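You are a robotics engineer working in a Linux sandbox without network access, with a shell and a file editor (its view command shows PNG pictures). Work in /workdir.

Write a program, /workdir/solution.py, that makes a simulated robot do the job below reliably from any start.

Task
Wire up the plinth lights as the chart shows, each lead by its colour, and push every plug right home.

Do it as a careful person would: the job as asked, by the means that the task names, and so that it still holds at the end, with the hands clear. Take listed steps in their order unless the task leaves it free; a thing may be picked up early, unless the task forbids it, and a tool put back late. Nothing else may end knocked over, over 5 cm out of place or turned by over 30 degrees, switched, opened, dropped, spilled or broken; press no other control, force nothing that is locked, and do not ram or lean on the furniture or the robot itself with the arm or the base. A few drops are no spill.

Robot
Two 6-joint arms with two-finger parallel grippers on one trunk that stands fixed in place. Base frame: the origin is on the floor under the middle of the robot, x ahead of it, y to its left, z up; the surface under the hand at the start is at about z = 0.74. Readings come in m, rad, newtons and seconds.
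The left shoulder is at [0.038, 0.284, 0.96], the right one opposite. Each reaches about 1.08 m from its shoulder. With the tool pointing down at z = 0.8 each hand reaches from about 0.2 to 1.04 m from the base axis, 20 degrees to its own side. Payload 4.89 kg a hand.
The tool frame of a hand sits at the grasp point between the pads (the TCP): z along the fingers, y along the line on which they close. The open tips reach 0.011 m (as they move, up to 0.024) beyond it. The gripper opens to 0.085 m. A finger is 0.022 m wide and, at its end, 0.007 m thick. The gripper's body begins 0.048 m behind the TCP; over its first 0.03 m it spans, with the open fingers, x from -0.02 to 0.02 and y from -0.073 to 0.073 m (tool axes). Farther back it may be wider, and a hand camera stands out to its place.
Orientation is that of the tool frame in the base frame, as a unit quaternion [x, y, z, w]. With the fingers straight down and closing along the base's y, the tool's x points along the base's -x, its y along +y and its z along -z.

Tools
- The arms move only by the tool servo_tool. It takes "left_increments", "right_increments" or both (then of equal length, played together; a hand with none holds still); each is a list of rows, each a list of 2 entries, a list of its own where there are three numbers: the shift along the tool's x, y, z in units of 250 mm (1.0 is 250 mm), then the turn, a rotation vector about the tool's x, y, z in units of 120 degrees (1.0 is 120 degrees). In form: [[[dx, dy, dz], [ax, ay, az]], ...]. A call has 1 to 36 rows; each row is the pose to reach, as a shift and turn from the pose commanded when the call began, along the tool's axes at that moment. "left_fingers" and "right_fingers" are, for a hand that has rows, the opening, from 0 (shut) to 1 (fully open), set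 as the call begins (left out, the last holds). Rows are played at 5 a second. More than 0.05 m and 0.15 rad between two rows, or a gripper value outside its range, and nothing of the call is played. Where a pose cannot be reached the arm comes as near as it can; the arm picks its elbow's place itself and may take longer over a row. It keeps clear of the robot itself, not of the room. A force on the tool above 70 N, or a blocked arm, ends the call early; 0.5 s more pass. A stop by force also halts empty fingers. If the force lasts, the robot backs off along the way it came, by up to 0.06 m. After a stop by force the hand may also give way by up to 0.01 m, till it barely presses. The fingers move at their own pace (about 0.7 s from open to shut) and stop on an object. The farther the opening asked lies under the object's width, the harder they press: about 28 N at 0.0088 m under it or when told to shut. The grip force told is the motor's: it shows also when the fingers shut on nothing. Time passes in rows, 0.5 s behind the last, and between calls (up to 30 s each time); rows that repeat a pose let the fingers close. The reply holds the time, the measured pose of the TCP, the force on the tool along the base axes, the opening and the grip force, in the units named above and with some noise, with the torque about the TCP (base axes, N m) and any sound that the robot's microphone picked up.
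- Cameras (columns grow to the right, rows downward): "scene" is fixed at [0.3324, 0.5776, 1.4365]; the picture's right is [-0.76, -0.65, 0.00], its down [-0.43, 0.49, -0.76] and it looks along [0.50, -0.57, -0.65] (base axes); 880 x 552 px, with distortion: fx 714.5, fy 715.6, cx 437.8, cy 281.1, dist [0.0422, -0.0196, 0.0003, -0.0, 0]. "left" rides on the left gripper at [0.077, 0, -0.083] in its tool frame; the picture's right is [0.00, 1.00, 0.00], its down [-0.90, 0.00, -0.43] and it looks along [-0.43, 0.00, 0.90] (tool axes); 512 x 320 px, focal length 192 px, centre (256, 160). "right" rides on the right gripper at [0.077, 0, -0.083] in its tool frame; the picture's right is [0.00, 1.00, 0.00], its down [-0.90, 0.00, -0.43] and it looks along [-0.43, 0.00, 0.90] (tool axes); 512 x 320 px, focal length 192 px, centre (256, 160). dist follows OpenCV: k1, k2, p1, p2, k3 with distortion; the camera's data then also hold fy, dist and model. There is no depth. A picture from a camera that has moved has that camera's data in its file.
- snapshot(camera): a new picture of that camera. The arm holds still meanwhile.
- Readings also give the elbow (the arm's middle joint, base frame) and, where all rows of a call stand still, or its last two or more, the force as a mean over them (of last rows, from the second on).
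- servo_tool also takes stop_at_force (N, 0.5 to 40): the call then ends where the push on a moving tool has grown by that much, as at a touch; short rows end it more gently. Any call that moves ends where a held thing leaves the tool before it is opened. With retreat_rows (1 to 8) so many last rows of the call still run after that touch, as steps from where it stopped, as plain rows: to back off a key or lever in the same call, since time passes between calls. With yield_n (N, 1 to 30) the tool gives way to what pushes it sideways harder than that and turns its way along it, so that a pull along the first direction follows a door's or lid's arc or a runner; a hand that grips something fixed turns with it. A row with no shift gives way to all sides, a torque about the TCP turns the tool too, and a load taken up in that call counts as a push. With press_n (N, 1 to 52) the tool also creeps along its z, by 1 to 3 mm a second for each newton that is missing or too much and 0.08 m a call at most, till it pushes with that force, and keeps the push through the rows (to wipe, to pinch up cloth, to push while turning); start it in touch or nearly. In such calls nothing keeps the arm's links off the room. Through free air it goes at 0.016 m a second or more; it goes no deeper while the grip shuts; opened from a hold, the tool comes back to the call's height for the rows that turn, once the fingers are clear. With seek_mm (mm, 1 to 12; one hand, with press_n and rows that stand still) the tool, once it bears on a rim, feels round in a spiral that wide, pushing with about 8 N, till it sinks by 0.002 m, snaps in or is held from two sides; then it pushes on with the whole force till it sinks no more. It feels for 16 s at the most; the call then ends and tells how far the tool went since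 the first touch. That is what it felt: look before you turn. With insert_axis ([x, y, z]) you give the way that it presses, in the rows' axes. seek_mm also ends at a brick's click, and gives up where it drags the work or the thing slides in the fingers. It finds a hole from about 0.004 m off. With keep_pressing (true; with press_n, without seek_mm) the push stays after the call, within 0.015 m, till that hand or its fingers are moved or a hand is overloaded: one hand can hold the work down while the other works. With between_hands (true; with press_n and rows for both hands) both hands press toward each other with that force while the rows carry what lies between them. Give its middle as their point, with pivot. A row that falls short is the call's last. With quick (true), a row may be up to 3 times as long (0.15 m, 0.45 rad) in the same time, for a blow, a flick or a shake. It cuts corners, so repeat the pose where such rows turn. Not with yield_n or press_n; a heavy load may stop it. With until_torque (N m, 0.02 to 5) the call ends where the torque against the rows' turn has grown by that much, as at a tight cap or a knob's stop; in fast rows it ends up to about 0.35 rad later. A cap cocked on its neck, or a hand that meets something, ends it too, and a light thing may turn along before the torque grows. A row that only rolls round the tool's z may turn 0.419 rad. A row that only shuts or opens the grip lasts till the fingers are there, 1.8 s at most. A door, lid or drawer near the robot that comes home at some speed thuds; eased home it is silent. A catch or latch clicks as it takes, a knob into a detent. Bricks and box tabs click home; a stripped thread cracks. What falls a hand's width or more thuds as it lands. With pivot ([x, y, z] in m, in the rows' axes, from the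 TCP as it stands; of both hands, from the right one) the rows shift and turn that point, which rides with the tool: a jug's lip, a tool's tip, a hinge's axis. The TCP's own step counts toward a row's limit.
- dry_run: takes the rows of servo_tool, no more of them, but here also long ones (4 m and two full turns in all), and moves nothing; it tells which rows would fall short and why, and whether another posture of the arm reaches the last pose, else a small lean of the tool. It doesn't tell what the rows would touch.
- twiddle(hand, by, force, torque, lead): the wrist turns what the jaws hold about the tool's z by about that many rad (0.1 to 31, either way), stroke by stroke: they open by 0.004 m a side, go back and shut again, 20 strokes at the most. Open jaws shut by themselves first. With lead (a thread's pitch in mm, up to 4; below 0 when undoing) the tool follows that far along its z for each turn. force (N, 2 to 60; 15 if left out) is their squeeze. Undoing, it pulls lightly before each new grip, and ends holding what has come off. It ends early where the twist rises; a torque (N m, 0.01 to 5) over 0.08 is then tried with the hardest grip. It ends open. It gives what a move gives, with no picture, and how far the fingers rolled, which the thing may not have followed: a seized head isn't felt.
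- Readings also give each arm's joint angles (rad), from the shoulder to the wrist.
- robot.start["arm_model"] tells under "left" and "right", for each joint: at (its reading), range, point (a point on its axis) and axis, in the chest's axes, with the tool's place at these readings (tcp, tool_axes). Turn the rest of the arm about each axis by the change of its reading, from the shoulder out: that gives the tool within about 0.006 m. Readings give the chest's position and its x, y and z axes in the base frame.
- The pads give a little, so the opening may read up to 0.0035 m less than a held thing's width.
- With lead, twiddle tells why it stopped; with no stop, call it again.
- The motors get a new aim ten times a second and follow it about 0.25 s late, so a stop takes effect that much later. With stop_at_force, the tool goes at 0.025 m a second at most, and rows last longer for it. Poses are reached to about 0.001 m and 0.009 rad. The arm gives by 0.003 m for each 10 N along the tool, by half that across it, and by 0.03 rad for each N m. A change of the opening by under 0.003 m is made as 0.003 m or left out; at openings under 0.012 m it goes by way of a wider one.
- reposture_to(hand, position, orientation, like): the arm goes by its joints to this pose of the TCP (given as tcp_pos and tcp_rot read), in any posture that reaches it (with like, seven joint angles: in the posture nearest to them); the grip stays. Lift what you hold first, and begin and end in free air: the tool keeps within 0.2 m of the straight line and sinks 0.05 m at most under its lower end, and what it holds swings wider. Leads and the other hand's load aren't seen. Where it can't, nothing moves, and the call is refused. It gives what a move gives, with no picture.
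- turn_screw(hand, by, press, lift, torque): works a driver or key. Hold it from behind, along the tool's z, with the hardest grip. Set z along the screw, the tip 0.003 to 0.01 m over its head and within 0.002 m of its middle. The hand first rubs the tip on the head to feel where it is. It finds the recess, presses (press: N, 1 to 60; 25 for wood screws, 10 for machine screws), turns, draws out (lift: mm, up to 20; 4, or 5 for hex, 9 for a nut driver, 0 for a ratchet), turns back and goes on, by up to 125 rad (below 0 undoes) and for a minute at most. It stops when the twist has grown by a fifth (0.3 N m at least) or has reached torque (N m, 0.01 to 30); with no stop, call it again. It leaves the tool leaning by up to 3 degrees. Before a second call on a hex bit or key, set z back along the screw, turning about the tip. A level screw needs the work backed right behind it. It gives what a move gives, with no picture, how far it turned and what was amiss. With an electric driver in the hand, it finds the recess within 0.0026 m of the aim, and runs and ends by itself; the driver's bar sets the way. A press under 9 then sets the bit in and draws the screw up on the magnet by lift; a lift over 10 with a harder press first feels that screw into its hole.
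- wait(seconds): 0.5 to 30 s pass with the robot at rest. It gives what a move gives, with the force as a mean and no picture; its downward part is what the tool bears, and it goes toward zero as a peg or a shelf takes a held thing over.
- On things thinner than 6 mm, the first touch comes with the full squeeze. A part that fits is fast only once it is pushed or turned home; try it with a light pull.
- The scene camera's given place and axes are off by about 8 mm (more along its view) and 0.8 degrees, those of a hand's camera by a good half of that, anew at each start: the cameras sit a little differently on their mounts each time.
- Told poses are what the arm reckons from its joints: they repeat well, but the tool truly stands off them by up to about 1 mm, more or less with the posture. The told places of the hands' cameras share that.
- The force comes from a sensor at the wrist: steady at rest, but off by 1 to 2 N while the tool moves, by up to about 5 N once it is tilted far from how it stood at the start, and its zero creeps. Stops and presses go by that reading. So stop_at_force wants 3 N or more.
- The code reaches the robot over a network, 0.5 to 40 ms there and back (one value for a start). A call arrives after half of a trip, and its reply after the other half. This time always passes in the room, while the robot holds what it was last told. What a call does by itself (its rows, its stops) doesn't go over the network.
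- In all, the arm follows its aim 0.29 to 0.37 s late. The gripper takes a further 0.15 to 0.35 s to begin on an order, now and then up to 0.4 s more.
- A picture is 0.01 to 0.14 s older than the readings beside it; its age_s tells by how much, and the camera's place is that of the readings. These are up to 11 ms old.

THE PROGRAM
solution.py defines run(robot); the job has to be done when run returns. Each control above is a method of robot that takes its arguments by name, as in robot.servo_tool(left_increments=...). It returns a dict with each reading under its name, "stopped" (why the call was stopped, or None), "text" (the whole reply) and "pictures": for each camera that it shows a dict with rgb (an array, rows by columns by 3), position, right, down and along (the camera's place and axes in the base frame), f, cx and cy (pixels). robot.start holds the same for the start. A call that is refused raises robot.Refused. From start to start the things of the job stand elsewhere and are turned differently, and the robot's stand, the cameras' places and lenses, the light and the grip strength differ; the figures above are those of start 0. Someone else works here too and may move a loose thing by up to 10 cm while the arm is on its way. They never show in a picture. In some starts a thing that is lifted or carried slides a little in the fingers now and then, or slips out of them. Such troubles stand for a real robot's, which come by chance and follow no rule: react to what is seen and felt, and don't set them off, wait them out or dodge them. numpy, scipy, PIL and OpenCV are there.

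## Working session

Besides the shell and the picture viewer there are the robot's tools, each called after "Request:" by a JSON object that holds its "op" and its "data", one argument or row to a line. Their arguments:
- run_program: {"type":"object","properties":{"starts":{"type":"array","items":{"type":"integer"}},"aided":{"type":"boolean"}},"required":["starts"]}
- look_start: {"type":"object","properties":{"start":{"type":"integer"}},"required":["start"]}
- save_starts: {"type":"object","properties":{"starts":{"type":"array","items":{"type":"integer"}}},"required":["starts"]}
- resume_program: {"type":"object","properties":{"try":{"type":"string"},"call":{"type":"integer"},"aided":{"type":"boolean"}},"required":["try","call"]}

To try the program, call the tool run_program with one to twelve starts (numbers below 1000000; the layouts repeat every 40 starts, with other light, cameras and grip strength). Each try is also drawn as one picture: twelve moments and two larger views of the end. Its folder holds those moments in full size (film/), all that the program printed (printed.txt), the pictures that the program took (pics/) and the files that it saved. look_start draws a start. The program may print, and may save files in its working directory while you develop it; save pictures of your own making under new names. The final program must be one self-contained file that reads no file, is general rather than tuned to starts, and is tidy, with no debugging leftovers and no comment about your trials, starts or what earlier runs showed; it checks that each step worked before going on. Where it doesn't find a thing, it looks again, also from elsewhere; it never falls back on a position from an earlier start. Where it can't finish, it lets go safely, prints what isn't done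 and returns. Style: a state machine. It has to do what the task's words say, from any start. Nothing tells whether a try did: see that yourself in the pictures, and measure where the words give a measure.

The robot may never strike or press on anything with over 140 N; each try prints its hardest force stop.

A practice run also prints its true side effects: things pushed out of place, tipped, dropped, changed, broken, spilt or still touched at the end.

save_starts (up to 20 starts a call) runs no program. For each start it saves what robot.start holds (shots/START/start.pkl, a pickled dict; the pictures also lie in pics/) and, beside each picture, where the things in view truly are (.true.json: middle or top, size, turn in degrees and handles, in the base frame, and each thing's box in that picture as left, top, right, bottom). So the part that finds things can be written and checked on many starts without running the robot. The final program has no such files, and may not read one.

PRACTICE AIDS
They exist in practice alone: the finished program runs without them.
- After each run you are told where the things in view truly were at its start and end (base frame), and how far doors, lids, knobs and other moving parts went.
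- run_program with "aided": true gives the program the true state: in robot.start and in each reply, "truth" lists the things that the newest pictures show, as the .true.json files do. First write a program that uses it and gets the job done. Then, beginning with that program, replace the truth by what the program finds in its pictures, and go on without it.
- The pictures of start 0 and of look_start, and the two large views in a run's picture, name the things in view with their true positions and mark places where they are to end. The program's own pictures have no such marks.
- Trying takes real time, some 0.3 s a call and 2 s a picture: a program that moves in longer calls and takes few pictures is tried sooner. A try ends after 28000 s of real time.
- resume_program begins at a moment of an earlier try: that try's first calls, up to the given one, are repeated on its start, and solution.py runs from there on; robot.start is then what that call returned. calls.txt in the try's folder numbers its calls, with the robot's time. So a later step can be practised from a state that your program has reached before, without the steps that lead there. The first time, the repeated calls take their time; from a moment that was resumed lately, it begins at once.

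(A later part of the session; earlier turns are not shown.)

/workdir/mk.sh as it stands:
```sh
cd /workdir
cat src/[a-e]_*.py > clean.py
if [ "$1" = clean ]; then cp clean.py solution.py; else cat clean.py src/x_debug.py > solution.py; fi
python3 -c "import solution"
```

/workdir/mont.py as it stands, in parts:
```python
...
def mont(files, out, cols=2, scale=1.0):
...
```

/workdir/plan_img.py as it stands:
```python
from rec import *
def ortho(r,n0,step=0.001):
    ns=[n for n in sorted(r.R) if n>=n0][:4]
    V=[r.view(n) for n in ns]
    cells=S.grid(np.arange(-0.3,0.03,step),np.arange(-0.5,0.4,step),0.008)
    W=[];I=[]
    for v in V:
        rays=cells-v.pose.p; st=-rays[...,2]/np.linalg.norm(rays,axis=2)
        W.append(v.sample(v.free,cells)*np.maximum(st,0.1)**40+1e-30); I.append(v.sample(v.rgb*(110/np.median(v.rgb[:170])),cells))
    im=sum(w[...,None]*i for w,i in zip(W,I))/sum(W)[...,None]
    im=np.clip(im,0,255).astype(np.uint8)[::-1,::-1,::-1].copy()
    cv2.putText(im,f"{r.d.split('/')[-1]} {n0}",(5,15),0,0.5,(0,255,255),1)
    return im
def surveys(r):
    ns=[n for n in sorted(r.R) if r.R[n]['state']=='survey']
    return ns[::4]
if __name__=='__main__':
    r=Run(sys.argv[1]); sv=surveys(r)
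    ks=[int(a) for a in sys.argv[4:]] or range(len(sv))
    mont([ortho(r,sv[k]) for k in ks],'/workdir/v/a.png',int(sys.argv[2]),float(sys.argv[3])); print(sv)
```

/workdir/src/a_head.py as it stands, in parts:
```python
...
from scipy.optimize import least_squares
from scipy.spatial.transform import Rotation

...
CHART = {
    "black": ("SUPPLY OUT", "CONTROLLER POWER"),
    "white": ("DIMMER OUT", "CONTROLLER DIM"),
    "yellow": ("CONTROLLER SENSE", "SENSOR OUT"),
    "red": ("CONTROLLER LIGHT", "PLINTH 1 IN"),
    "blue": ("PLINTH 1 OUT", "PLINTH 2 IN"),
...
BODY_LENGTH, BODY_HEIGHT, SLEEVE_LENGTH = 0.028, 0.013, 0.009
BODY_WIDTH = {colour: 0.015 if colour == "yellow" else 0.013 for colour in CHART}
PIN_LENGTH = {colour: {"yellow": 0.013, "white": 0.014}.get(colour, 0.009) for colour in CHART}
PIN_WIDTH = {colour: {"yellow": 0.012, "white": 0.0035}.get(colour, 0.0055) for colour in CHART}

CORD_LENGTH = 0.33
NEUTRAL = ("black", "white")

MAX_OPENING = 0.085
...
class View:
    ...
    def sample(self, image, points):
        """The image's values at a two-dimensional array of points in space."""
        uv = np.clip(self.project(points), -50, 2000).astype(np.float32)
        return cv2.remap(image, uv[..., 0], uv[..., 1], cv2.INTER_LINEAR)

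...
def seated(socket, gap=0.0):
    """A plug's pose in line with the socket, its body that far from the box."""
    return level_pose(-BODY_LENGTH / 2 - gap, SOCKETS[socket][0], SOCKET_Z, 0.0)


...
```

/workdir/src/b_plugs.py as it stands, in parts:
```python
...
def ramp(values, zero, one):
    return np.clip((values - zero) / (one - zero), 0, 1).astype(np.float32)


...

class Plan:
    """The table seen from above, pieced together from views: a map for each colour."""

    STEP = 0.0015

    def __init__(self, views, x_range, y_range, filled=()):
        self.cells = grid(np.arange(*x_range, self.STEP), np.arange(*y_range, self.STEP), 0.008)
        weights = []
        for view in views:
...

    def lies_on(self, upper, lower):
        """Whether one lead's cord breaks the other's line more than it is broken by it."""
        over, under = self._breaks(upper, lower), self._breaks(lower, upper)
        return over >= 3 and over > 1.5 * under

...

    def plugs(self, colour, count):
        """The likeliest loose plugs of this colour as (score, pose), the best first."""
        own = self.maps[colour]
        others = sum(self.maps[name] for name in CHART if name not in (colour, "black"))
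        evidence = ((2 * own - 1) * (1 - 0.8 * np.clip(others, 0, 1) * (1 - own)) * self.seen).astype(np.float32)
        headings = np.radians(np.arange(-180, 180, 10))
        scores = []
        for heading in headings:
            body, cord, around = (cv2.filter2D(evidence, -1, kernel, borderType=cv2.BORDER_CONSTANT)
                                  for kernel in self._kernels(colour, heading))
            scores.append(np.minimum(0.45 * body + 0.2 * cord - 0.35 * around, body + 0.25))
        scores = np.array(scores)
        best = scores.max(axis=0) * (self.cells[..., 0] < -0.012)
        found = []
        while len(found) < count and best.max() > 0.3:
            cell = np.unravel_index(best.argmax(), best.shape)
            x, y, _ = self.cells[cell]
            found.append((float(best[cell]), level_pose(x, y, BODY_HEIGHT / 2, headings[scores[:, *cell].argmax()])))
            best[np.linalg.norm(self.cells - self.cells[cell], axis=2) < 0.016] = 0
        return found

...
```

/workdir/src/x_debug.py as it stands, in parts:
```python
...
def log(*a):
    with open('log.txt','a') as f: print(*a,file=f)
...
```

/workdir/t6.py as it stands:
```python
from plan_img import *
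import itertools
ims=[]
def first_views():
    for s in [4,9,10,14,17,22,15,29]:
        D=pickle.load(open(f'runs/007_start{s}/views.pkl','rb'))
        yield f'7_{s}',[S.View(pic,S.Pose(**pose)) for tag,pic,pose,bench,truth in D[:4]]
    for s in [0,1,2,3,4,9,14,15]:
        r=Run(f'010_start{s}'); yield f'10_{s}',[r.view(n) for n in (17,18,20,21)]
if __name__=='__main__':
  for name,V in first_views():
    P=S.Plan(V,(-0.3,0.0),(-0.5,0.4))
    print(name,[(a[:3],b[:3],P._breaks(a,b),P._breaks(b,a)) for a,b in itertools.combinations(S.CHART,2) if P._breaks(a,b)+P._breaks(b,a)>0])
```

View /workdir/v/a.png

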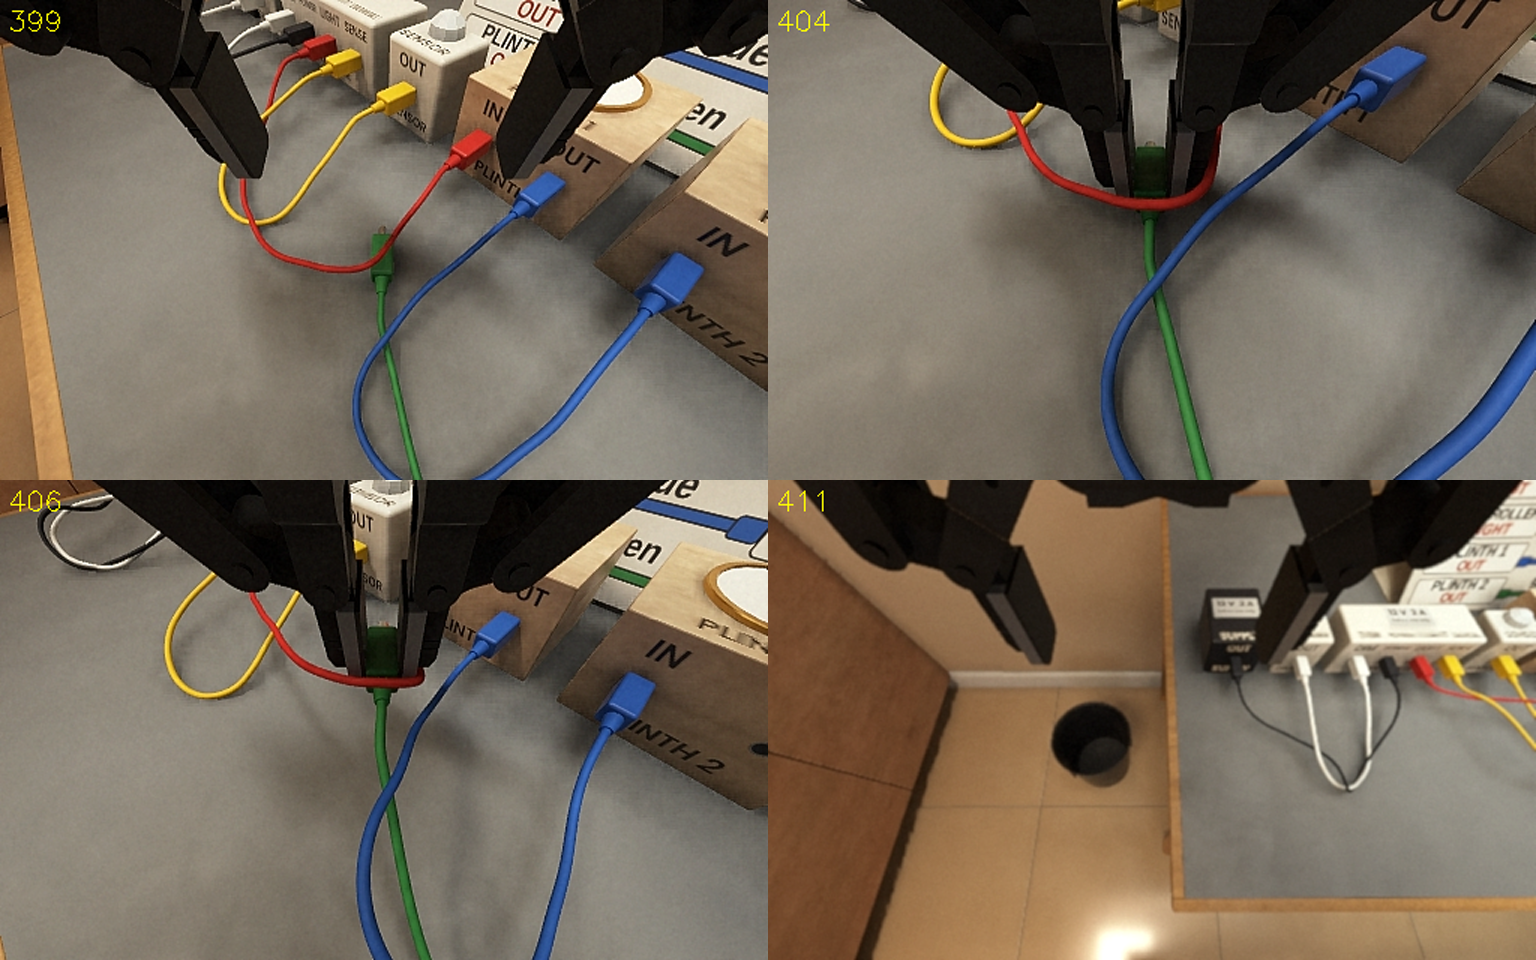

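```bash
cd /workdir && python3 - <<'EOF'
import re
s=open('src/b_plugs.py').read()
a=s.index('    def lies_on(self'); b=s.index('    def plugs(self')
new='''    def at(self, image, points):
        """The image's values at these places on the table."""
        index = ((np.asarray(points)[:, :2] - self.cells[0, 0, :2]) / self.STEP).astype(np.float32)[None]
        return cv2.remap(image, index[..., 1], index[..., 0], cv2.INTER_LINEAR, borderMode=cv2.BORDER_REPLICATE)[0]

    def trace(self, colour, start, end=None):
        """The line of a cord from one place to another, or else to where it is last seen."""
        own = cv2.GaussianBlur(self.maps[colour], (0, 0), 0.8)
        hidden = np.maximum(sum(self.maps[name] for name in CHART if name not in (colour, "black")) > 0.3, 1 - self.seen)
        hidden = np.maximum(cv2.dilate(hidden, np.ones((3, 3), np.uint8)), self.cells[..., 0] < -0.25)
        toll = (1 + np.where(hidden > 0, 12, 60) * ramp(own, 0.75, 0.05) ** 2).ravel()
        index = np.arange(own.size).reshape(own.shape)
        pairs = ((index[:-1], index[1:], 1), (index[:, :-1], index[:, 1:], 1),
                 (index[:-1, :-1], index[1:, 1:], 2 ** 0.5), (index[:-1, 1:], index[1:, :-1], 2 ** 0.5))
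        tails, heads, lengths = (np.concatenate([np.broadcast_to(pair[k], pair[0].shape).ravel() for pair in pairs])
                                 for k in range(3))
        graph = csr_matrix((lengths * (toll[tails] + toll[heads]), (tails, heads)), shape=(own.size, own.size))
        places = self.cells[..., :2].reshape(-1, 2)
        first = np.linalg.norm(places - start[:2], axis=1).argmin()
        costs, before = dijkstra(graph, directed=False, indices=first, return_predecessors=True)
        if end is None:
            parts = ndimage.label(ndimage.binary_dilation(own > 0.5, iterations=5))[0].ravel()
            lead = np.bincount(parts[own.ravel() > 0.5], minlength=1).argmax()
            chain = [(costs * (parts == lead) * (own.ravel() > 0.5)).argmax()]
        else:
            chain = [np.linalg.norm(places - end[:2], axis=1).argmin()]
        while chain[-1] != first:
            chain.append(before[chain[-1]])
        return evenly(ndimage.gaussian_filter1d(places[chain[::-1]], 2.5, axis=0, mode="nearest"))

    def crossings(self, first, second):
        """Where two traced lines cross: the index on each, and whether the first is on top."""
        found = []
        for i, j, place in intersections(first, second):
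            looks = [self.at(self.rgb, line[np.clip(k + np.array([-9, -7, -5, 5, 7, 9]), 0, len(line) - 1)])
                     for line, k in ((first, i), (second, j))]
            unlike = [np.linalg.norm(np.log(np.median(look, axis=0) / self.at(self.rgb, [place])[0])) for look in looks]
            found.append((i, j, unlike[0] < unlike[1]))
        return found

'''
s=s[:a]+new+s[b:]
s=s.replace('''                     for colour in CHART}

    def points''','''                     for colour in CHART}
        self.rgb = (25 + sum((weight / total)[..., None] * view.sample(view.rgb * (100 / view.table_colour), self.cells)
                             for view, weight in zip(views, weights))).astype(np.float32)

    def points''')
s=s.replace('''class Plan:''','''def evenly(line):
    """The line with its points LINK apart."""
    run = np.concatenate([[0], np.cumsum(np.linalg.norm(np.diff(line, axis=0), axis=1))])
    return np.column_stack([np.interp(np.arange(0, run[-1] + LINK, LINK), run, values) for values in line.T])


def intersections(first, second):
    """Where two lines cross: the index on each, and the place."""
    def cross(a, b):
        return a[..., 0] * b[..., 1] - a[..., 1] * b[..., 0]

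    u, v, apart = np.diff(first, axis=0)[:, None], np.diff(second, axis=0)[None], second[None, :-1] - first[:-1, None]
    s, t = cross(apart, v) / (cross(u, v) + 1e-15), cross(apart, u) / (cross(u, v) + 1e-15)
    return [(i, j, first[i] + s[i, j] * u[i, 0]) for i, j in np.argwhere((s >= 0) & (s < 1) & (t >= 0) & (t < 1))]


class Plan:''')
open('src/b_plugs.py','w').write(s)
s=open('src/a_head.py').read()
s=s.replace("from scipy.spatial.transform","from scipy.sparse import csr_matrix\nfrom scipy.sparse.csgraph import dijkstra\nfrom scipy.spatial.transform")
s=s.replace('CORD_LENGTH = 0.33\n','CORD_LENGTH = 0.33\nLINK = 0.002  # spacing of the points of a traced cord\n')
open('src/a_head.py','w').write(s)
EOF
sh mk.sh; cat > t8.py <<'EOF'
from t6 import *
import time
COL=dict(black=(255,0,255),white=(255,255,0),red=(0,128,255),yellow=(0,255,255),green=(0,255,0),blue=(255,128,0))
def draw(name,V,filled=()):
    P=S.Plan(V,(-0.3,0.0),(-0.5,0.4),filled); L={}
    for c in S.CHART:
        ends=[S.seated(k) for k in S.CHART[c] if k in filled]
        ends+=[p for q,p in P.plugs(c,2-len(ends)) if q>0.5]
        L[c]=P.trace(c,ends[0].p,ends[1].p if len(ends)>1 else None)
    z=2
    im=cv2.resize(np.clip(P.rgb-25,0,255).astype(np.uint8)[::-1,::-1,::-1],None,fx=z,fy=z,interpolation=cv2.INTER_CUBIC)
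    px=lambda p:(int(((P.cells[0,-1,1]-p[1])/P.STEP+.5)*z),int(((P.cells[-1,0,0]-p[0])/P.STEP+.5)*z))
    for c,l in L.items():
        for p in l[::4]: cv2.circle(im,px(p),1,COL[c],-1)
    txt=[]
    for a,b in itertools.combinations(L,2):
        for i,j,top in P.crossings(L[a],L[b]):
            cv2.circle(im,px(L[a][i]),11,COL[a if top else b],1); txt.append(f"{a[:3]}>{b[:3]}" if top else f"{b[:3]}>{a[:3]}")
    cv2.putText(im,name,(5,15),0,0.5,(0,255,255),1)
    print(name,[len(l)*2 for l in L.values()],txt)
    return im
if __name__=='__main__':
    ims=[draw(n,V) for n,V in first_views()]
    mont([ims[k] for k in (1,5,7,8,10,11,14,15)],'v/a.png',2,0.8)
EOF
time python3 t8.py
```

```text
7_4 [402, 232, 340, 394, 270, 340] ['bla>whi', 'bla>whi', 'bla>whi', 'bla>whi', 'bla>whi', 'bla>whi', 'bla>whi', 'bla>whi', 'bla>whi', 'bla>whi', 'bla>whi', 'bla>whi', 'bla>whi', 'bla>whi', 'bla>whi', 'bla>whi', 'bla>whi', 'bla>whi', 'bla>whi', 'bla>whi', 'bla>whi', 'bla>whi', 'bla>whi', 'bla>whi', 'bla>whi', 'bla>whi', 'bla>whi', 'bla>whi', 'bla>whi', 'bla>whi', 'bla>whi', 'bla>whi', 'bla>whi', 'bla>whi', 'bla>whi', 'bla>whi', 'bla>whi', 'bla>whi', 'bla>whi', 'bla>whi', 'bla>whi', 'bla>whi', 'bla>whi', 'bla>whi', 'bla>whi', 'bla>whi', 'bla>whi', 'bla>whi', 'bla>whi', 'bla>whi', 'bla>whi', 'bla>whi', 'bla>whi', 'bla>whi', 'bla>whi', 'bla>whi', 'bla>whi', 'bla>whi', 'bla>whi', 'bla>whi', 'bla>whi', 'bla>whi', 'bla>whi', 'bla>whi', 'bla>whi', 'bla>whi', 'bla>whi', 'bla>whi', 'bla>whi', 'bla>whi', 'bla>whi', 'bla>whi', 'bla>whi', 'bla>whi', 'bla>whi', 'bla>whi', 'bla>whi', 'bla>whi', 'bla>whi', 'bla>whi', 'bla>whi', 'bla>whi', 'bla>whi', 'bla>whi', 'bla>whi', 'bla>whi', 'bla>whi', 'bla>whi', 'bla>whi', 'bla>whi', 'bla>whi', 'bla>whi', 'bla>whi', 'bla>whi', 'bla>whi', 'bla>whi', 'bla>whi',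 'bla>whi', 'bla>whi', 'bla>whi', 'bla>whi', 'bla>whi', 'bla>whi', 'bla>whi', 'bla>whi', 'bla>whi', 'bla>whi', 'bla>whi', 'bla>whi', 'bla>whi', 'bla>whi', 'bla>whi', 'bla>whi', 'bla>whi', 'bla>whi', 'bla>whi', 'bla>whi', 'bla>whi', 'bla>whi', 'bla>whi', 'bla>whi', 'bla>whi', 'bla>whi', 'bla>whi', 'bla>whi', 'bla>whi', 'bla>whi', 'bla>whi', 'bla>whi', 'bla>whi', 'bla>whi', 'bla>whi', 'bla>whi', 'bla>whi', 'bla>whi', 'bla>whi', 'bla>whi', 'bla>whi', 'bla>whi', 'bla>whi', 'bla>whi', 'bla>whi', 'bla>whi', 'bla>whi', 'bla>whi', 'bla>whi', 'bla>whi', 'bla>whi', 'bla>whi', 'bla>whi', 'bla>whi', 'bla>whi', 'bla>whi', 'bla>whi', 'bla>whi', 'bla>whi', 'bla>whi', 'bla>whi', 'bla>whi', 'bla>whi', 'bla>whi', 'bla>whi', 'bla>whi', 'bla>whi', 'bla>whi', 'bla>whi', 'bla>whi', 'bla>whi', 'bla>whi', 'bla>whi', 'bla>whi', 'bla>whi', 'bla>whi', 'bla>whi', 'bla>whi', 'bla>whi', 'bla>whi', 'bla>whi', 'bla>whi', 'bla>whi', 'bla>whi', 'bla>whi', 'bla>whi', 'bla>whi', 'bla>whi', 'bla>whi', 'bla>whi', 'bla>whi', 'bla>whi', 'bla>whi', 'bla>whi', 'bla>whi', 'bla>whi', 'bla>whi', 'bla>whi', 'bla>whi', 'bla>whi', 'bla>whi', 'bla>whi', 'bla>whi', 'bla>whi', 'bla>whi', 'bla>whi', 'bla>whi', 'bla>whi', 'bla>whi', 'bla>whi', 'bla>whi', 'bla>whi', 'bla>whi', 'bla>whi', 'bla>whi', 'bla>whi', 'bla>whi', 'bla>whi', 'bla>whi', 'bla>whi', 'bla>whi', 'bla>whi', 'bla>whi', 'bla>whi', 'bla>whi', 'bla>whi', 'bla>whi', 'bla>whi', 'bla>whi', 'bla>whi', 'bla>whi', 'bla>whi', 'bla>whi', 'bla>whi', 'bla>whi', 'bla>whi', 'bla>whi', 'bla>whi', 'bla>whi', 'bla>whi', 'bla>whi', 'bla>whi', 'bla>whi', 'bla>whi', 'bla>whi', 'bla>whi', 'bla>whi', 'bla>whi', 'bla>whi', 'bla>whi', 'bla>whi', 'bla>whi', 'bla>whi', 'bla>whi', 'bla>whi', 'bla>whi', 'bla>whi', 'bla>whi', 'bla>whi', 'bla>whi', 'bla>whi', 'bla>whi', 'bla>whi', 'bla>whi',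 'bla>whi', 'bla>whi', 'bla>whi', 'bla>whi', 'bla>whi', 'bla>whi', 'bla>whi', 'bla>whi', 'bla>whi', 'bla>whi', 'bla>whi', 'bla>whi', 'bla>whi', 'bla>whi', 'bla>whi', 'bla>whi', 'bla>whi', 'bla>whi', 'bla>whi', 'bla>whi', 'bla>whi', 'bla>whi', 'bla>whi', 'bla>whi', 'bla>whi', 'bla>whi', 'bla>whi', 'bla>whi', 'bla>whi', 'bla>whi', 'bla>whi', 'bla>whi', 'bla>whi', 'bla>whi', 'bla>whi', 'bla>whi', 'bla>whi', 'bla>whi', 'bla>whi', 'bla>whi', 'bla>whi', 'bla>whi', 'bla>whi', 'bla>whi', 'bla>whi', 'bla>whi', 'bla>whi', 'bla>whi', 'bla>whi', 'bla>whi', 'bla>whi', 'bla>whi', 'bla>whi', 'bla>whi', 'bla>whi', 'bla>whi', 'bla>whi', 'bla>whi', 'bla>whi', 'bla>whi', 'bla>whi', 'bla>whi', 'bla>whi', 'bla>whi', 'bla>whi', 'bla>whi', 'bla>whi', 'bla>whi', 'bla>whi', 'bla>whi', 'bla>whi', 'bla>whi', 'bla>whi', 'bla>whi', 'bla>whi', 'bla>whi', 'bla>whi', 'bla>whi', 'bla>whi', 'bla>whi', 'bla>whi', 'bla>whi', 'bla>whi', 'bla>whi', 'bla>whi', 'bla>whi', 'bla>whi', 'bla>whi', 'bla>whi', 'bla>whi', 'bla>whi', 'bla>whi', 'bla>whi', 'bla>whi', 'bla>whi', 'bla>whi', 'bla>whi', 'bla>whi', 'bla>whi', 'bla>whi', 'bla>whi', 'bla>whi', 'bla>whi', 'bla>whi', 'bla>whi', 'bla>whi', 'bla>whi', 'bla>whi', 'bla>whi', 'bla>whi', 'bla>whi', 'bla>whi', 'bla>whi', 'bla>whi', 'bla>whi', 'bla>whi', 'bla>whi', 'bla>whi', 'bla>whi', 'bla>whi', 'bla>whi', 'bla>whi', 'bla>whi', 'bla>whi', 'bla>whi', 'bla>whi', 'bla>whi', 'bla>whi', 'bla>whi', 'bla>whi', 'bla>whi', 'bla>whi', 'bla>whi', 'bla>whi', 'bla>whi', 'bla>whi', 'bla>whi', 'bla>whi', 'bla>whi', 'bla>whi', 'bla>whi', 'bla>whi', 'bla>whi', 'bla>whi', 'bla>whi', 'bla>whi', 'bla>whi', 'bla>whi', 'bla>whi', 'bla>whi', 'bla>whi', 'bla>whi', 'bla>whi', 'bla>whi', 'bla>whi', 'bla>whi', 'bla>whi', 'bla>whi', 'bla>whi', 'bla>whi', 'bla>whi', 'bla>whi', 'bla>whi', 'bla>whi',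 'bla>whi', 'bla>whi', 'bla>whi', 'bla>whi', 'bla>whi', 'bla>whi', 'bla>whi', 'bla>whi', 'bla>whi', 'bla>whi', 'bla>whi', 'bla>whi', 'bla>whi', 'bla>whi', 'bla>whi', 'bla>whi', 'bla>whi', 'bla>whi', 'bla>whi', 'bla>whi', 'bla>whi', 'bla>whi', 'bla>whi', 'bla>whi', 'bla>whi', 'bla>whi', 'bla>whi', 'bla>whi', 'bla>whi', 'bla>whi', 'bla>whi', 'bla>whi', 'bla>whi', 'bla>whi', 'bla>whi', 'bla>whi', 'bla>whi', 'bla>whi', 'bla>whi', 'bla>whi', 'bla>whi', 'bla>whi', 'bla>whi', 'bla>whi', 'bla>whi', 'bla>whi', 'bla>whi', 'bla>whi', 'bla>whi', 'bla>whi', 'bla>whi', 'bla>whi', 'bla>whi', 'bla>whi', 'bla>whi', 'whi>bla', 'blu>gre']
7_9 [394, 330, 320, 396, 334, 338] ['red>bla']
7_10 [360, 340, 242, 396, 334, 340] ['bla>whi', 'yel>red']
7_14 [402, 332, 342, 396, 340, 338] []
7_17 [386, 262, 340, 390, 342, 338] []
7_22 [396, 338, 346, 396, 240, 268] ['gre>yel', 'blu>gre', 'blu>gre', 'blu>gre', 'blu>gre', 'blu>gre', 'blu>gre', 'blu>gre', 'blu>gre', 'blu>gre', 'blu>gre', 'blu>gre', 'blu>gre', 'blu>gre', 'blu>gre', 'blu>gre', 'blu>gre', 'blu>gre', 'blu>gre', 'blu>gre', 'blu>gre', 'blu>gre', 'blu>gre', 'blu>gre', 'blu>gre', 'blu>gre', 'blu>gre', 'blu>gre', 'blu>gre', 'blu>gre', 'blu>gre', 'blu>gre', 'blu>gre', 'blu>gre', 'blu>gre', 'blu>gre', 'blu>gre', 'blu>gre', 'blu>gre', 'blu>gre', 'blu>gre', 'blu>gre', 'blu>gre', 'blu>gre', 'blu>gre', 'blu>gre', 'blu>gre', 'blu>gre', 'blu>gre', 'blu>gre', 'blu>gre', 'blu>gre', 'blu>gre', 'blu>gre', 'blu>gre', 'blu>gre', 'blu>gre', 'blu>gre', 'blu>gre', 'blu>gre', 'blu>gre', 'blu>gre', 'blu>gre', 'blu>gre', 'blu>gre', 'blu>gre', 'blu>gre', 'blu>gre', 'blu>gre', 'blu>gre', 'blu>gre', 'blu>gre', 'blu>gre', 'blu>gre', 'blu>gre', 'blu>gre', 'blu>gre', 'blu>gre', 'blu>gre', 'blu>gre', 'blu>gre', 'blu>gre', 'blu>gre', 'blu>gre', 'blu>gre', 'blu>gre', 'blu>gre',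 'blu>gre', 'blu>gre', 'blu>gre', 'blu>gre', 'blu>gre', 'blu>gre', 'blu>gre', 'blu>gre', 'blu>gre', 'blu>gre', 'blu>gre', 'blu>gre', 'blu>gre', 'blu>gre', 'blu>gre', 'blu>gre', 'blu>gre', 'blu>gre', 'blu>gre', 'blu>gre', 'blu>gre', 'blu>gre', 'blu>gre', 'blu>gre', 'blu>gre', 'blu>gre', 'blu>gre', 'blu>gre', 'blu>gre', 'blu>gre', 'blu>gre', 'blu>gre', 'blu>gre', 'blu>gre', 'blu>gre', 'blu>gre', 'blu>gre', 'blu>gre', 'blu>gre', 'blu>gre', 'blu>gre', 'blu>gre', 'blu>gre', 'blu>gre', 'blu>gre', 'blu>gre', 'blu>gre', 'blu>gre', 'blu>gre', 'blu>gre', 'blu>gre', 'blu>gre', 'blu>gre', 'blu>gre', 'blu>gre', 'blu>gre', 'blu>gre', 'blu>gre', 'blu>gre', 'blu>gre', 'blu>gre', 'blu>gre', 'blu>gre', 'blu>gre', 'blu>gre', 'blu>gre', 'blu>gre', 'blu>gre', 'blu>gre', 'blu>gre', 'blu>gre', 'blu>gre', 'blu>gre', 'blu>gre', 'blu>gre', 'blu>gre', 'blu>gre', 'blu>gre', 'blu>gre', 'blu>gre', 'blu>gre', 'blu>gre', 'blu>gre', 'blu>gre', 'blu>gre', 'blu>gre', 'blu>gre', 'blu>gre', 'blu>gre', 'blu>gre', 'blu>gre', 'blu>gre', 'blu>gre', 'blu>gre', 'blu>gre', 'blu>gre', 'blu>gre', 'blu>gre', 'blu>gre', 'blu>gre', 'blu>gre', 'blu>gre', 'blu>gre', 'blu>gre', 'blu>gre', 'blu>gre', 'blu>gre', 'blu>gre', 'blu>gre', 'blu>gre', 'blu>gre', 'blu>gre', 'blu>gre', 'blu>gre', 'blu>gre', 'blu>gre', 'blu>gre', 'blu>gre', 'blu>gre', 'blu>gre', 'blu>gre', 'blu>gre', 'blu>gre', 'blu>gre', 'blu>gre', 'blu>gre', 'blu>gre', 'blu>gre', 'blu>gre', 'blu>gre', 'blu>gre', 'blu>gre', 'blu>gre', 'blu>gre', 'blu>gre', 'blu>gre', 'blu>gre', 'blu>gre', 'blu>gre', 'blu>gre', 'blu>gre', 'blu>gre', 'blu>gre', 'blu>gre', 'blu>gre', 'blu>gre', 'blu>gre', 'blu>gre', 'blu>gre', 'blu>gre', 'blu>gre', 'blu>gre', 'blu>gre', 'blu>gre', 'blu>gre', 'blu>gre', 'blu>gre', 'blu>gre', 'blu>gre', 'blu>gre', 'blu>gre', 'blu>gre', 'blu>gre', 'blu>gre',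 'blu>gre', 'blu>gre', 'blu>gre', 'blu>gre', 'blu>gre', 'blu>gre', 'blu>gre', 'blu>gre', 'blu>gre', 'blu>gre', 'blu>gre', 'blu>gre', 'blu>gre', 'blu>gre', 'blu>gre', 'blu>gre', 'blu>gre', 'blu>gre', 'blu>gre', 'blu>gre', 'blu>gre', 'blu>gre', 'blu>gre', 'blu>gre', 'blu>gre', 'blu>gre', 'blu>gre', 'blu>gre', 'blu>gre', 'blu>gre', 'blu>gre', 'blu>gre', 'blu>gre', 'blu>gre', 'blu>gre', 'blu>gre', 'blu>gre', 'blu>gre', 'blu>gre', 'blu>gre', 'blu>gre', 'blu>gre', 'blu>gre', 'blu>gre', 'blu>gre', 'blu>gre', 'blu>gre', 'blu>gre', 'blu>gre', 'blu>gre', 'blu>gre', 'blu>gre', 'blu>gre', 'blu>gre', 'blu>gre', 'blu>gre', 'blu>gre', 'blu>gre', 'blu>gre', 'blu>gre', 'blu>gre', 'blu>gre', 'blu>gre', 'blu>gre', 'blu>gre', 'blu>gre', 'blu>gre', 'blu>gre', 'blu>gre', 'blu>gre', 'blu>gre', 'blu>gre', 'blu>gre', 'blu>gre', 'blu>gre', 'blu>gre', 'blu>gre', 'blu>gre', 'blu>gre', 'blu>gre', 'blu>gre', 'blu>gre', 'blu>gre', 'blu>gre', 'blu>gre', 'blu>gre', 'blu>gre', 'blu>gre', 'blu>gre', 'blu>gre', 'blu>gre', 'blu>gre', 'blu>gre', 'blu>gre', 'blu>gre', 'blu>gre', 'blu>gre', 'blu>gre', 'blu>gre', 'blu>gre', 'blu>gre', 'blu>gre', 'blu>gre', 'blu>gre', 'blu>gre', 'blu>gre', 'blu>gre', 'blu>gre', 'blu>gre', 'blu>gre', 'blu>gre', 'blu>gre', 'blu>gre', 'blu>gre', 'blu>gre', 'blu>gre', 'blu>gre', 'blu>gre', 'blu>gre', 'blu>gre', 'blu>gre', 'blu>gre', 'blu>gre', 'blu>gre', 'blu>gre', 'blu>gre', 'blu>gre', 'blu>gre', 'blu>gre', 'blu>gre']
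7_15 [374, 298, 370, 396, 16, 16] ['whi>bla', 'whi>bla']
7_29 [402, 338, 342, 318, 340, 336] ['bla>whi', 'bla>red', 'gre>yel', 'gre>yel']
10_0 [354, 342, 342, 396, 338, 322] ['bla>red']
10_1 [394, 268, 332, 394, 260, 340] ['whi>blu', 'whi>blu', 'whi>blu', 'whi>blu', 'whi>blu', 'whi>blu', 'whi>blu', 'whi>blu', 'whi>blu', 'whi>blu', 'whi>blu', 'whi>blu', 'whi>blu', 'whi>blu', 'whi>blu', 'whi>blu', 'whi>blu', 'whi>blu', 'whi>blu', 'whi>blu', 'whi>blu', 'whi>blu', 'whi>blu', 'whi>blu', 'whi>blu', 'whi>blu', 'whi>blu', 'whi>blu', 'whi>blu', 'whi>blu', 'whi>blu', 'whi>blu', 'whi>blu', 'whi>blu', 'whi>blu', 'whi>blu', 'whi>blu', 'whi>blu', 'whi>blu', 'whi>blu', 'whi>blu', 'whi>blu', 'whi>blu', 'whi>blu', 'whi>blu', 'whi>blu', 'whi>blu', 'whi>blu', 'whi>blu', 'whi>blu', 'whi>blu', 'whi>blu', 'whi>blu', 'whi>blu', 'whi>blu', 'whi>blu', 'whi>blu', 'whi>blu', 'whi>blu', 'whi>blu', 'whi>blu', 'whi>blu', 'whi>blu', 'whi>blu', 'whi>blu', 'whi>blu', 'whi>blu', 'whi>blu', 'whi>blu', 'whi>blu', 'whi>blu', 'whi>blu', 'whi>blu', 'whi>blu', 'whi>blu', 'whi>blu', 'whi>blu', 'whi>blu', 'whi>blu', 'whi>blu', 'whi>blu', 'whi>blu', 'whi>blu', 'whi>blu', 'whi>blu', 'whi>blu', 'whi>blu', 'whi>blu', 'whi>blu', 'whi>blu', 'whi>blu', 'whi>blu', 'whi>blu', 'whi>blu', 'whi>blu', 'whi>blu', 'whi>blu', 'whi>blu', 'whi>blu', 'whi>blu', 'whi>blu', 'whi>blu', 'whi>blu', 'whi>blu', 'whi>blu', 'whi>blu', 'whi>blu', 'whi>blu', 'whi>blu', 'whi>blu', 'whi>blu', 'whi>blu', 'whi>blu', 'whi>blu', 'whi>blu', 'whi>blu', 'whi>blu', 'whi>blu', 'whi>blu', 'whi>blu', 'whi>blu', 'whi>blu', 'whi>blu', 'whi>blu', 'whi>blu', 'whi>blu', 'whi>blu', 'whi>blu', 'whi>blu', 'whi>blu', 'whi>blu', 'whi>blu', 'whi>blu', 'whi>blu', 'whi>blu', 'whi>blu', 'whi>blu', 'whi>blu', 'whi>blu', 'whi>blu', 'whi>blu', 'whi>blu', 'whi>blu', 'whi>blu',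 'whi>blu', 'whi>blu', 'whi>blu', 'whi>blu', 'whi>blu', 'whi>blu', 'whi>blu', 'whi>blu', 'whi>blu', 'whi>blu', 'whi>blu', 'whi>blu', 'whi>blu', 'whi>blu', 'whi>blu', 'whi>blu', 'whi>blu', 'whi>blu', 'whi>blu', 'whi>blu', 'whi>blu', 'whi>blu', 'whi>blu', 'whi>blu', 'whi>blu', 'whi>blu', 'whi>blu', 'whi>blu', 'whi>blu', 'whi>blu', 'whi>blu', 'whi>blu', 'whi>blu', 'whi>blu', 'whi>blu', 'whi>blu', 'whi>blu', 'whi>blu', 'whi>blu', 'whi>blu', 'whi>blu', 'whi>blu', 'whi>blu', 'whi>blu', 'whi>blu', 'whi>blu', 'whi>blu', 'whi>blu', 'whi>blu', 'whi>blu', 'whi>blu', 'whi>blu', 'whi>blu', 'whi>blu', 'whi>blu', 'whi>blu', 'whi>blu', 'whi>blu', 'whi>blu', 'whi>blu', 'whi>blu', 'whi>blu', 'whi>blu', 'whi>blu', 'whi>blu', 'whi>blu', 'whi>blu', 'whi>blu', 'whi>blu', 'whi>blu', 'whi>blu', 'whi>blu', 'whi>blu', 'whi>blu', 'whi>blu', 'whi>blu', 'whi>blu', 'whi>blu', 'whi>blu', 'whi>blu', 'whi>blu', 'whi>blu', 'whi>blu', 'whi>blu', 'whi>blu', 'whi>blu', 'whi>blu', 'whi>blu', 'whi>blu', 'whi>blu', 'whi>blu', 'whi>blu', 'whi>blu', 'whi>blu', 'whi>blu', 'whi>blu', 'whi>blu', 'whi>blu', 'whi>blu', 'whi>blu', 'whi>blu', 'whi>blu', 'whi>blu', 'whi>blu', 'whi>blu', 'whi>blu', 'whi>blu', 'whi>blu', 'whi>blu', 'whi>blu', 'whi>blu', 'whi>blu', 'whi>blu', 'whi>blu', 'whi>blu', 'whi>blu', 'whi>blu', 'whi>blu', 'whi>blu', 'whi>blu', 'whi>blu', 'whi>blu', 'whi>blu', 'whi>blu', 'whi>blu', 'whi>blu', 'whi>blu', 'whi>blu', 'whi>blu', 'whi>blu', 'whi>blu', 'whi>blu', 'whi>blu', 'whi>blu', 'whi>blu', 'whi>blu', 'whi>blu', 'whi>blu', 'whi>blu', 'whi>blu', 'whi>blu', 'whi>blu', 'whi>blu', 'whi>blu', 'whi>blu', 'whi>blu', 'whi>blu', 'whi>blu', 'whi>blu', 'whi>blu', 'whi>blu', 'whi>blu', 'whi>blu', 'whi>blu', 'whi>blu', 'whi>blu', 'whi>blu', 'whi>blu', 'whi>blu', 'whi>blu', 'whi>blu', 'whi>blu', 'whi>blu', 'whi>blu',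 'whi>blu', 'whi>blu', 'whi>blu', 'whi>blu', 'whi>blu', 'whi>blu', 'whi>blu', 'whi>blu', 'whi>blu', 'whi>blu', 'whi>blu', 'whi>blu', 'whi>blu', 'whi>blu', 'whi>blu', 'whi>blu', 'whi>blu', 'whi>blu', 'whi>blu', 'whi>blu', 'whi>blu', 'whi>blu', 'whi>blu', 'whi>blu', 'whi>blu', 'whi>blu', 'whi>blu', 'whi>blu', 'whi>blu', 'whi>blu', 'whi>blu', 'whi>blu', 'whi>blu', 'whi>blu', 'whi>blu', 'whi>blu', 'whi>blu', 'whi>blu', 'whi>blu', 'whi>blu', 'whi>blu', 'whi>blu', 'whi>blu', 'whi>blu', 'whi>blu', 'whi>blu', 'whi>blu', 'whi>blu', 'whi>blu']
10_2 [398, 340, 334, 394, 336, 338] ['bla>red', 'yel>gre', 'gre>yel']
10_3 [398, 330, 340, 398, 268, 262] ['gre>yel']
10_4 [400, 232, 340, 394, 270, 338] ['whi>bla', 'bla>whi', 'bla>whi', 'bla>whi', 'bla>whi', 'bla>whi', 'bla>whi', 'bla>whi', 'bla>whi', 'bla>whi', 'bla>whi', 'bla>whi', 'bla>whi', 'bla>whi', 'bla>whi', 'bla>whi', 'bla>whi', 'bla>whi', 'bla>whi', 'bla>whi', 'bla>whi', 'bla>whi', 'bla>whi', 'bla>whi', 'bla>whi', 'bla>whi', 'bla>whi', 'bla>whi', 'bla>whi', 'bla>whi', 'bla>whi', 'bla>whi', 'bla>whi', 'bla>whi', 'bla>whi', 'bla>whi', 'bla>whi', 'bla>whi', 'bla>whi', 'bla>whi', 'bla>whi', 'bla>whi', 'bla>whi', 'bla>whi', 'bla>whi', 'bla>whi', 'bla>whi', 'bla>whi', 'bla>whi', 'bla>whi', 'bla>whi', 'bla>whi', 'bla>whi', 'bla>whi', 'bla>whi', 'bla>whi', 'bla>whi', 'bla>whi', 'bla>whi', 'bla>whi', 'bla>whi', 'bla>whi', 'bla>whi', 'bla>whi', 'bla>whi', 'bla>whi', 'bla>whi', 'bla>whi', 'bla>whi', 'bla>whi', 'bla>whi', 'bla>whi', 'bla>whi', 'bla>whi', 'bla>whi', 'bla>whi', 'bla>whi', 'bla>whi', 'bla>whi', 'bla>whi', 'bla>whi', 'bla>whi', 'bla>whi', 'bla>whi', 'bla>whi', 'bla>whi', 'bla>whi', 'bla>whi', 'bla>whi', 'bla>whi', 'bla>whi', 'bla>whi', 'bla>whi', 'bla>whi', 'bla>whi', 'bla>whi', 'bla>whi', 'bla>whi', 'bla>whi', 'bla>whi', 'bla>whi',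 'bla>whi', 'bla>whi', 'bla>whi', 'bla>whi', 'bla>whi', 'bla>whi', 'bla>whi', 'bla>whi', 'bla>whi', 'bla>whi', 'bla>whi', 'bla>whi', 'bla>whi', 'bla>whi', 'bla>whi', 'bla>whi', 'bla>whi', 'bla>whi', 'bla>whi', 'bla>whi', 'bla>whi', 'bla>whi', 'bla>whi', 'bla>whi', 'bla>whi', 'bla>whi', 'bla>whi', 'bla>whi', 'bla>whi', 'bla>whi', 'bla>whi', 'bla>whi', 'bla>whi', 'bla>whi', 'bla>whi', 'bla>whi', 'bla>whi', 'bla>whi', 'bla>whi', 'bla>whi', 'bla>whi', 'bla>whi', 'bla>whi', 'bla>whi', 'bla>whi', 'bla>whi', 'bla>whi', 'bla>whi', 'bla>whi', 'bla>whi', 'bla>whi', 'bla>whi', 'bla>whi', 'bla>whi', 'bla>whi', 'bla>whi', 'bla>whi', 'bla>whi', 'bla>whi', 'bla>whi', 'bla>whi', 'bla>whi', 'bla>whi', 'bla>whi', 'bla>whi', 'bla>whi', 'bla>whi', 'bla>whi', 'bla>whi', 'bla>whi', 'bla>whi', 'bla>whi', 'bla>whi', 'bla>whi', 'bla>whi', 'bla>whi', 'bla>whi', 'bla>whi', 'bla>whi', 'bla>whi', 'bla>whi', 'bla>whi', 'bla>whi', 'bla>whi', 'bla>whi', 'bla>whi', 'bla>whi', 'bla>whi', 'bla>whi', 'bla>whi', 'bla>whi', 'bla>whi', 'bla>whi', 'bla>whi', 'bla>whi', 'bla>whi', 'bla>whi', 'bla>whi', 'bla>whi', 'bla>whi', 'bla>whi', 'bla>whi', 'bla>whi', 'bla>whi', 'bla>whi', 'bla>whi', 'bla>whi', 'bla>whi', 'bla>whi', 'bla>whi', 'bla>whi', 'bla>whi', 'bla>whi', 'bla>whi', 'bla>whi', 'bla>whi', 'bla>whi', 'bla>whi', 'bla>whi', 'bla>whi', 'bla>whi', 'bla>whi', 'bla>whi', 'bla>whi', 'bla>whi', 'bla>whi', 'bla>whi', 'bla>whi', 'bla>whi', 'bla>whi', 'bla>whi', 'bla>whi', 'bla>whi', 'bla>whi', 'bla>whi', 'bla>whi', 'bla>whi', 'bla>whi', 'bla>whi', 'bla>whi', 'bla>whi', 'bla>whi', 'bla>whi', 'bla>whi', 'bla>whi', 'bla>whi', 'bla>whi', 'bla>whi', 'bla>whi', 'bla>whi', 'bla>whi', 'bla>whi', 'bla>whi', 'bla>whi', 'bla>whi', 'bla>whi', 'bla>whi', 'bla>whi', 'bla>whi', 'bla>whi', 'bla>whi', 'bla>whi', 'bla>whi', 'bla>whi',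 'bla>whi', 'bla>whi', 'bla>whi', 'bla>whi', 'bla>whi', 'bla>whi', 'blu>gre']
10_9 [392, 336, 322, 396, 334, 340] ['red>bla']
10_14 [398, 334, 338, 400, 342, 340] []
10_15 [370, 320, 340, 398, 344, 342] ['whi>bla', 'whi>bla', 'blu>gre']
real	0m59.937s
user	1m0.128s
sys	0m0.249s
```

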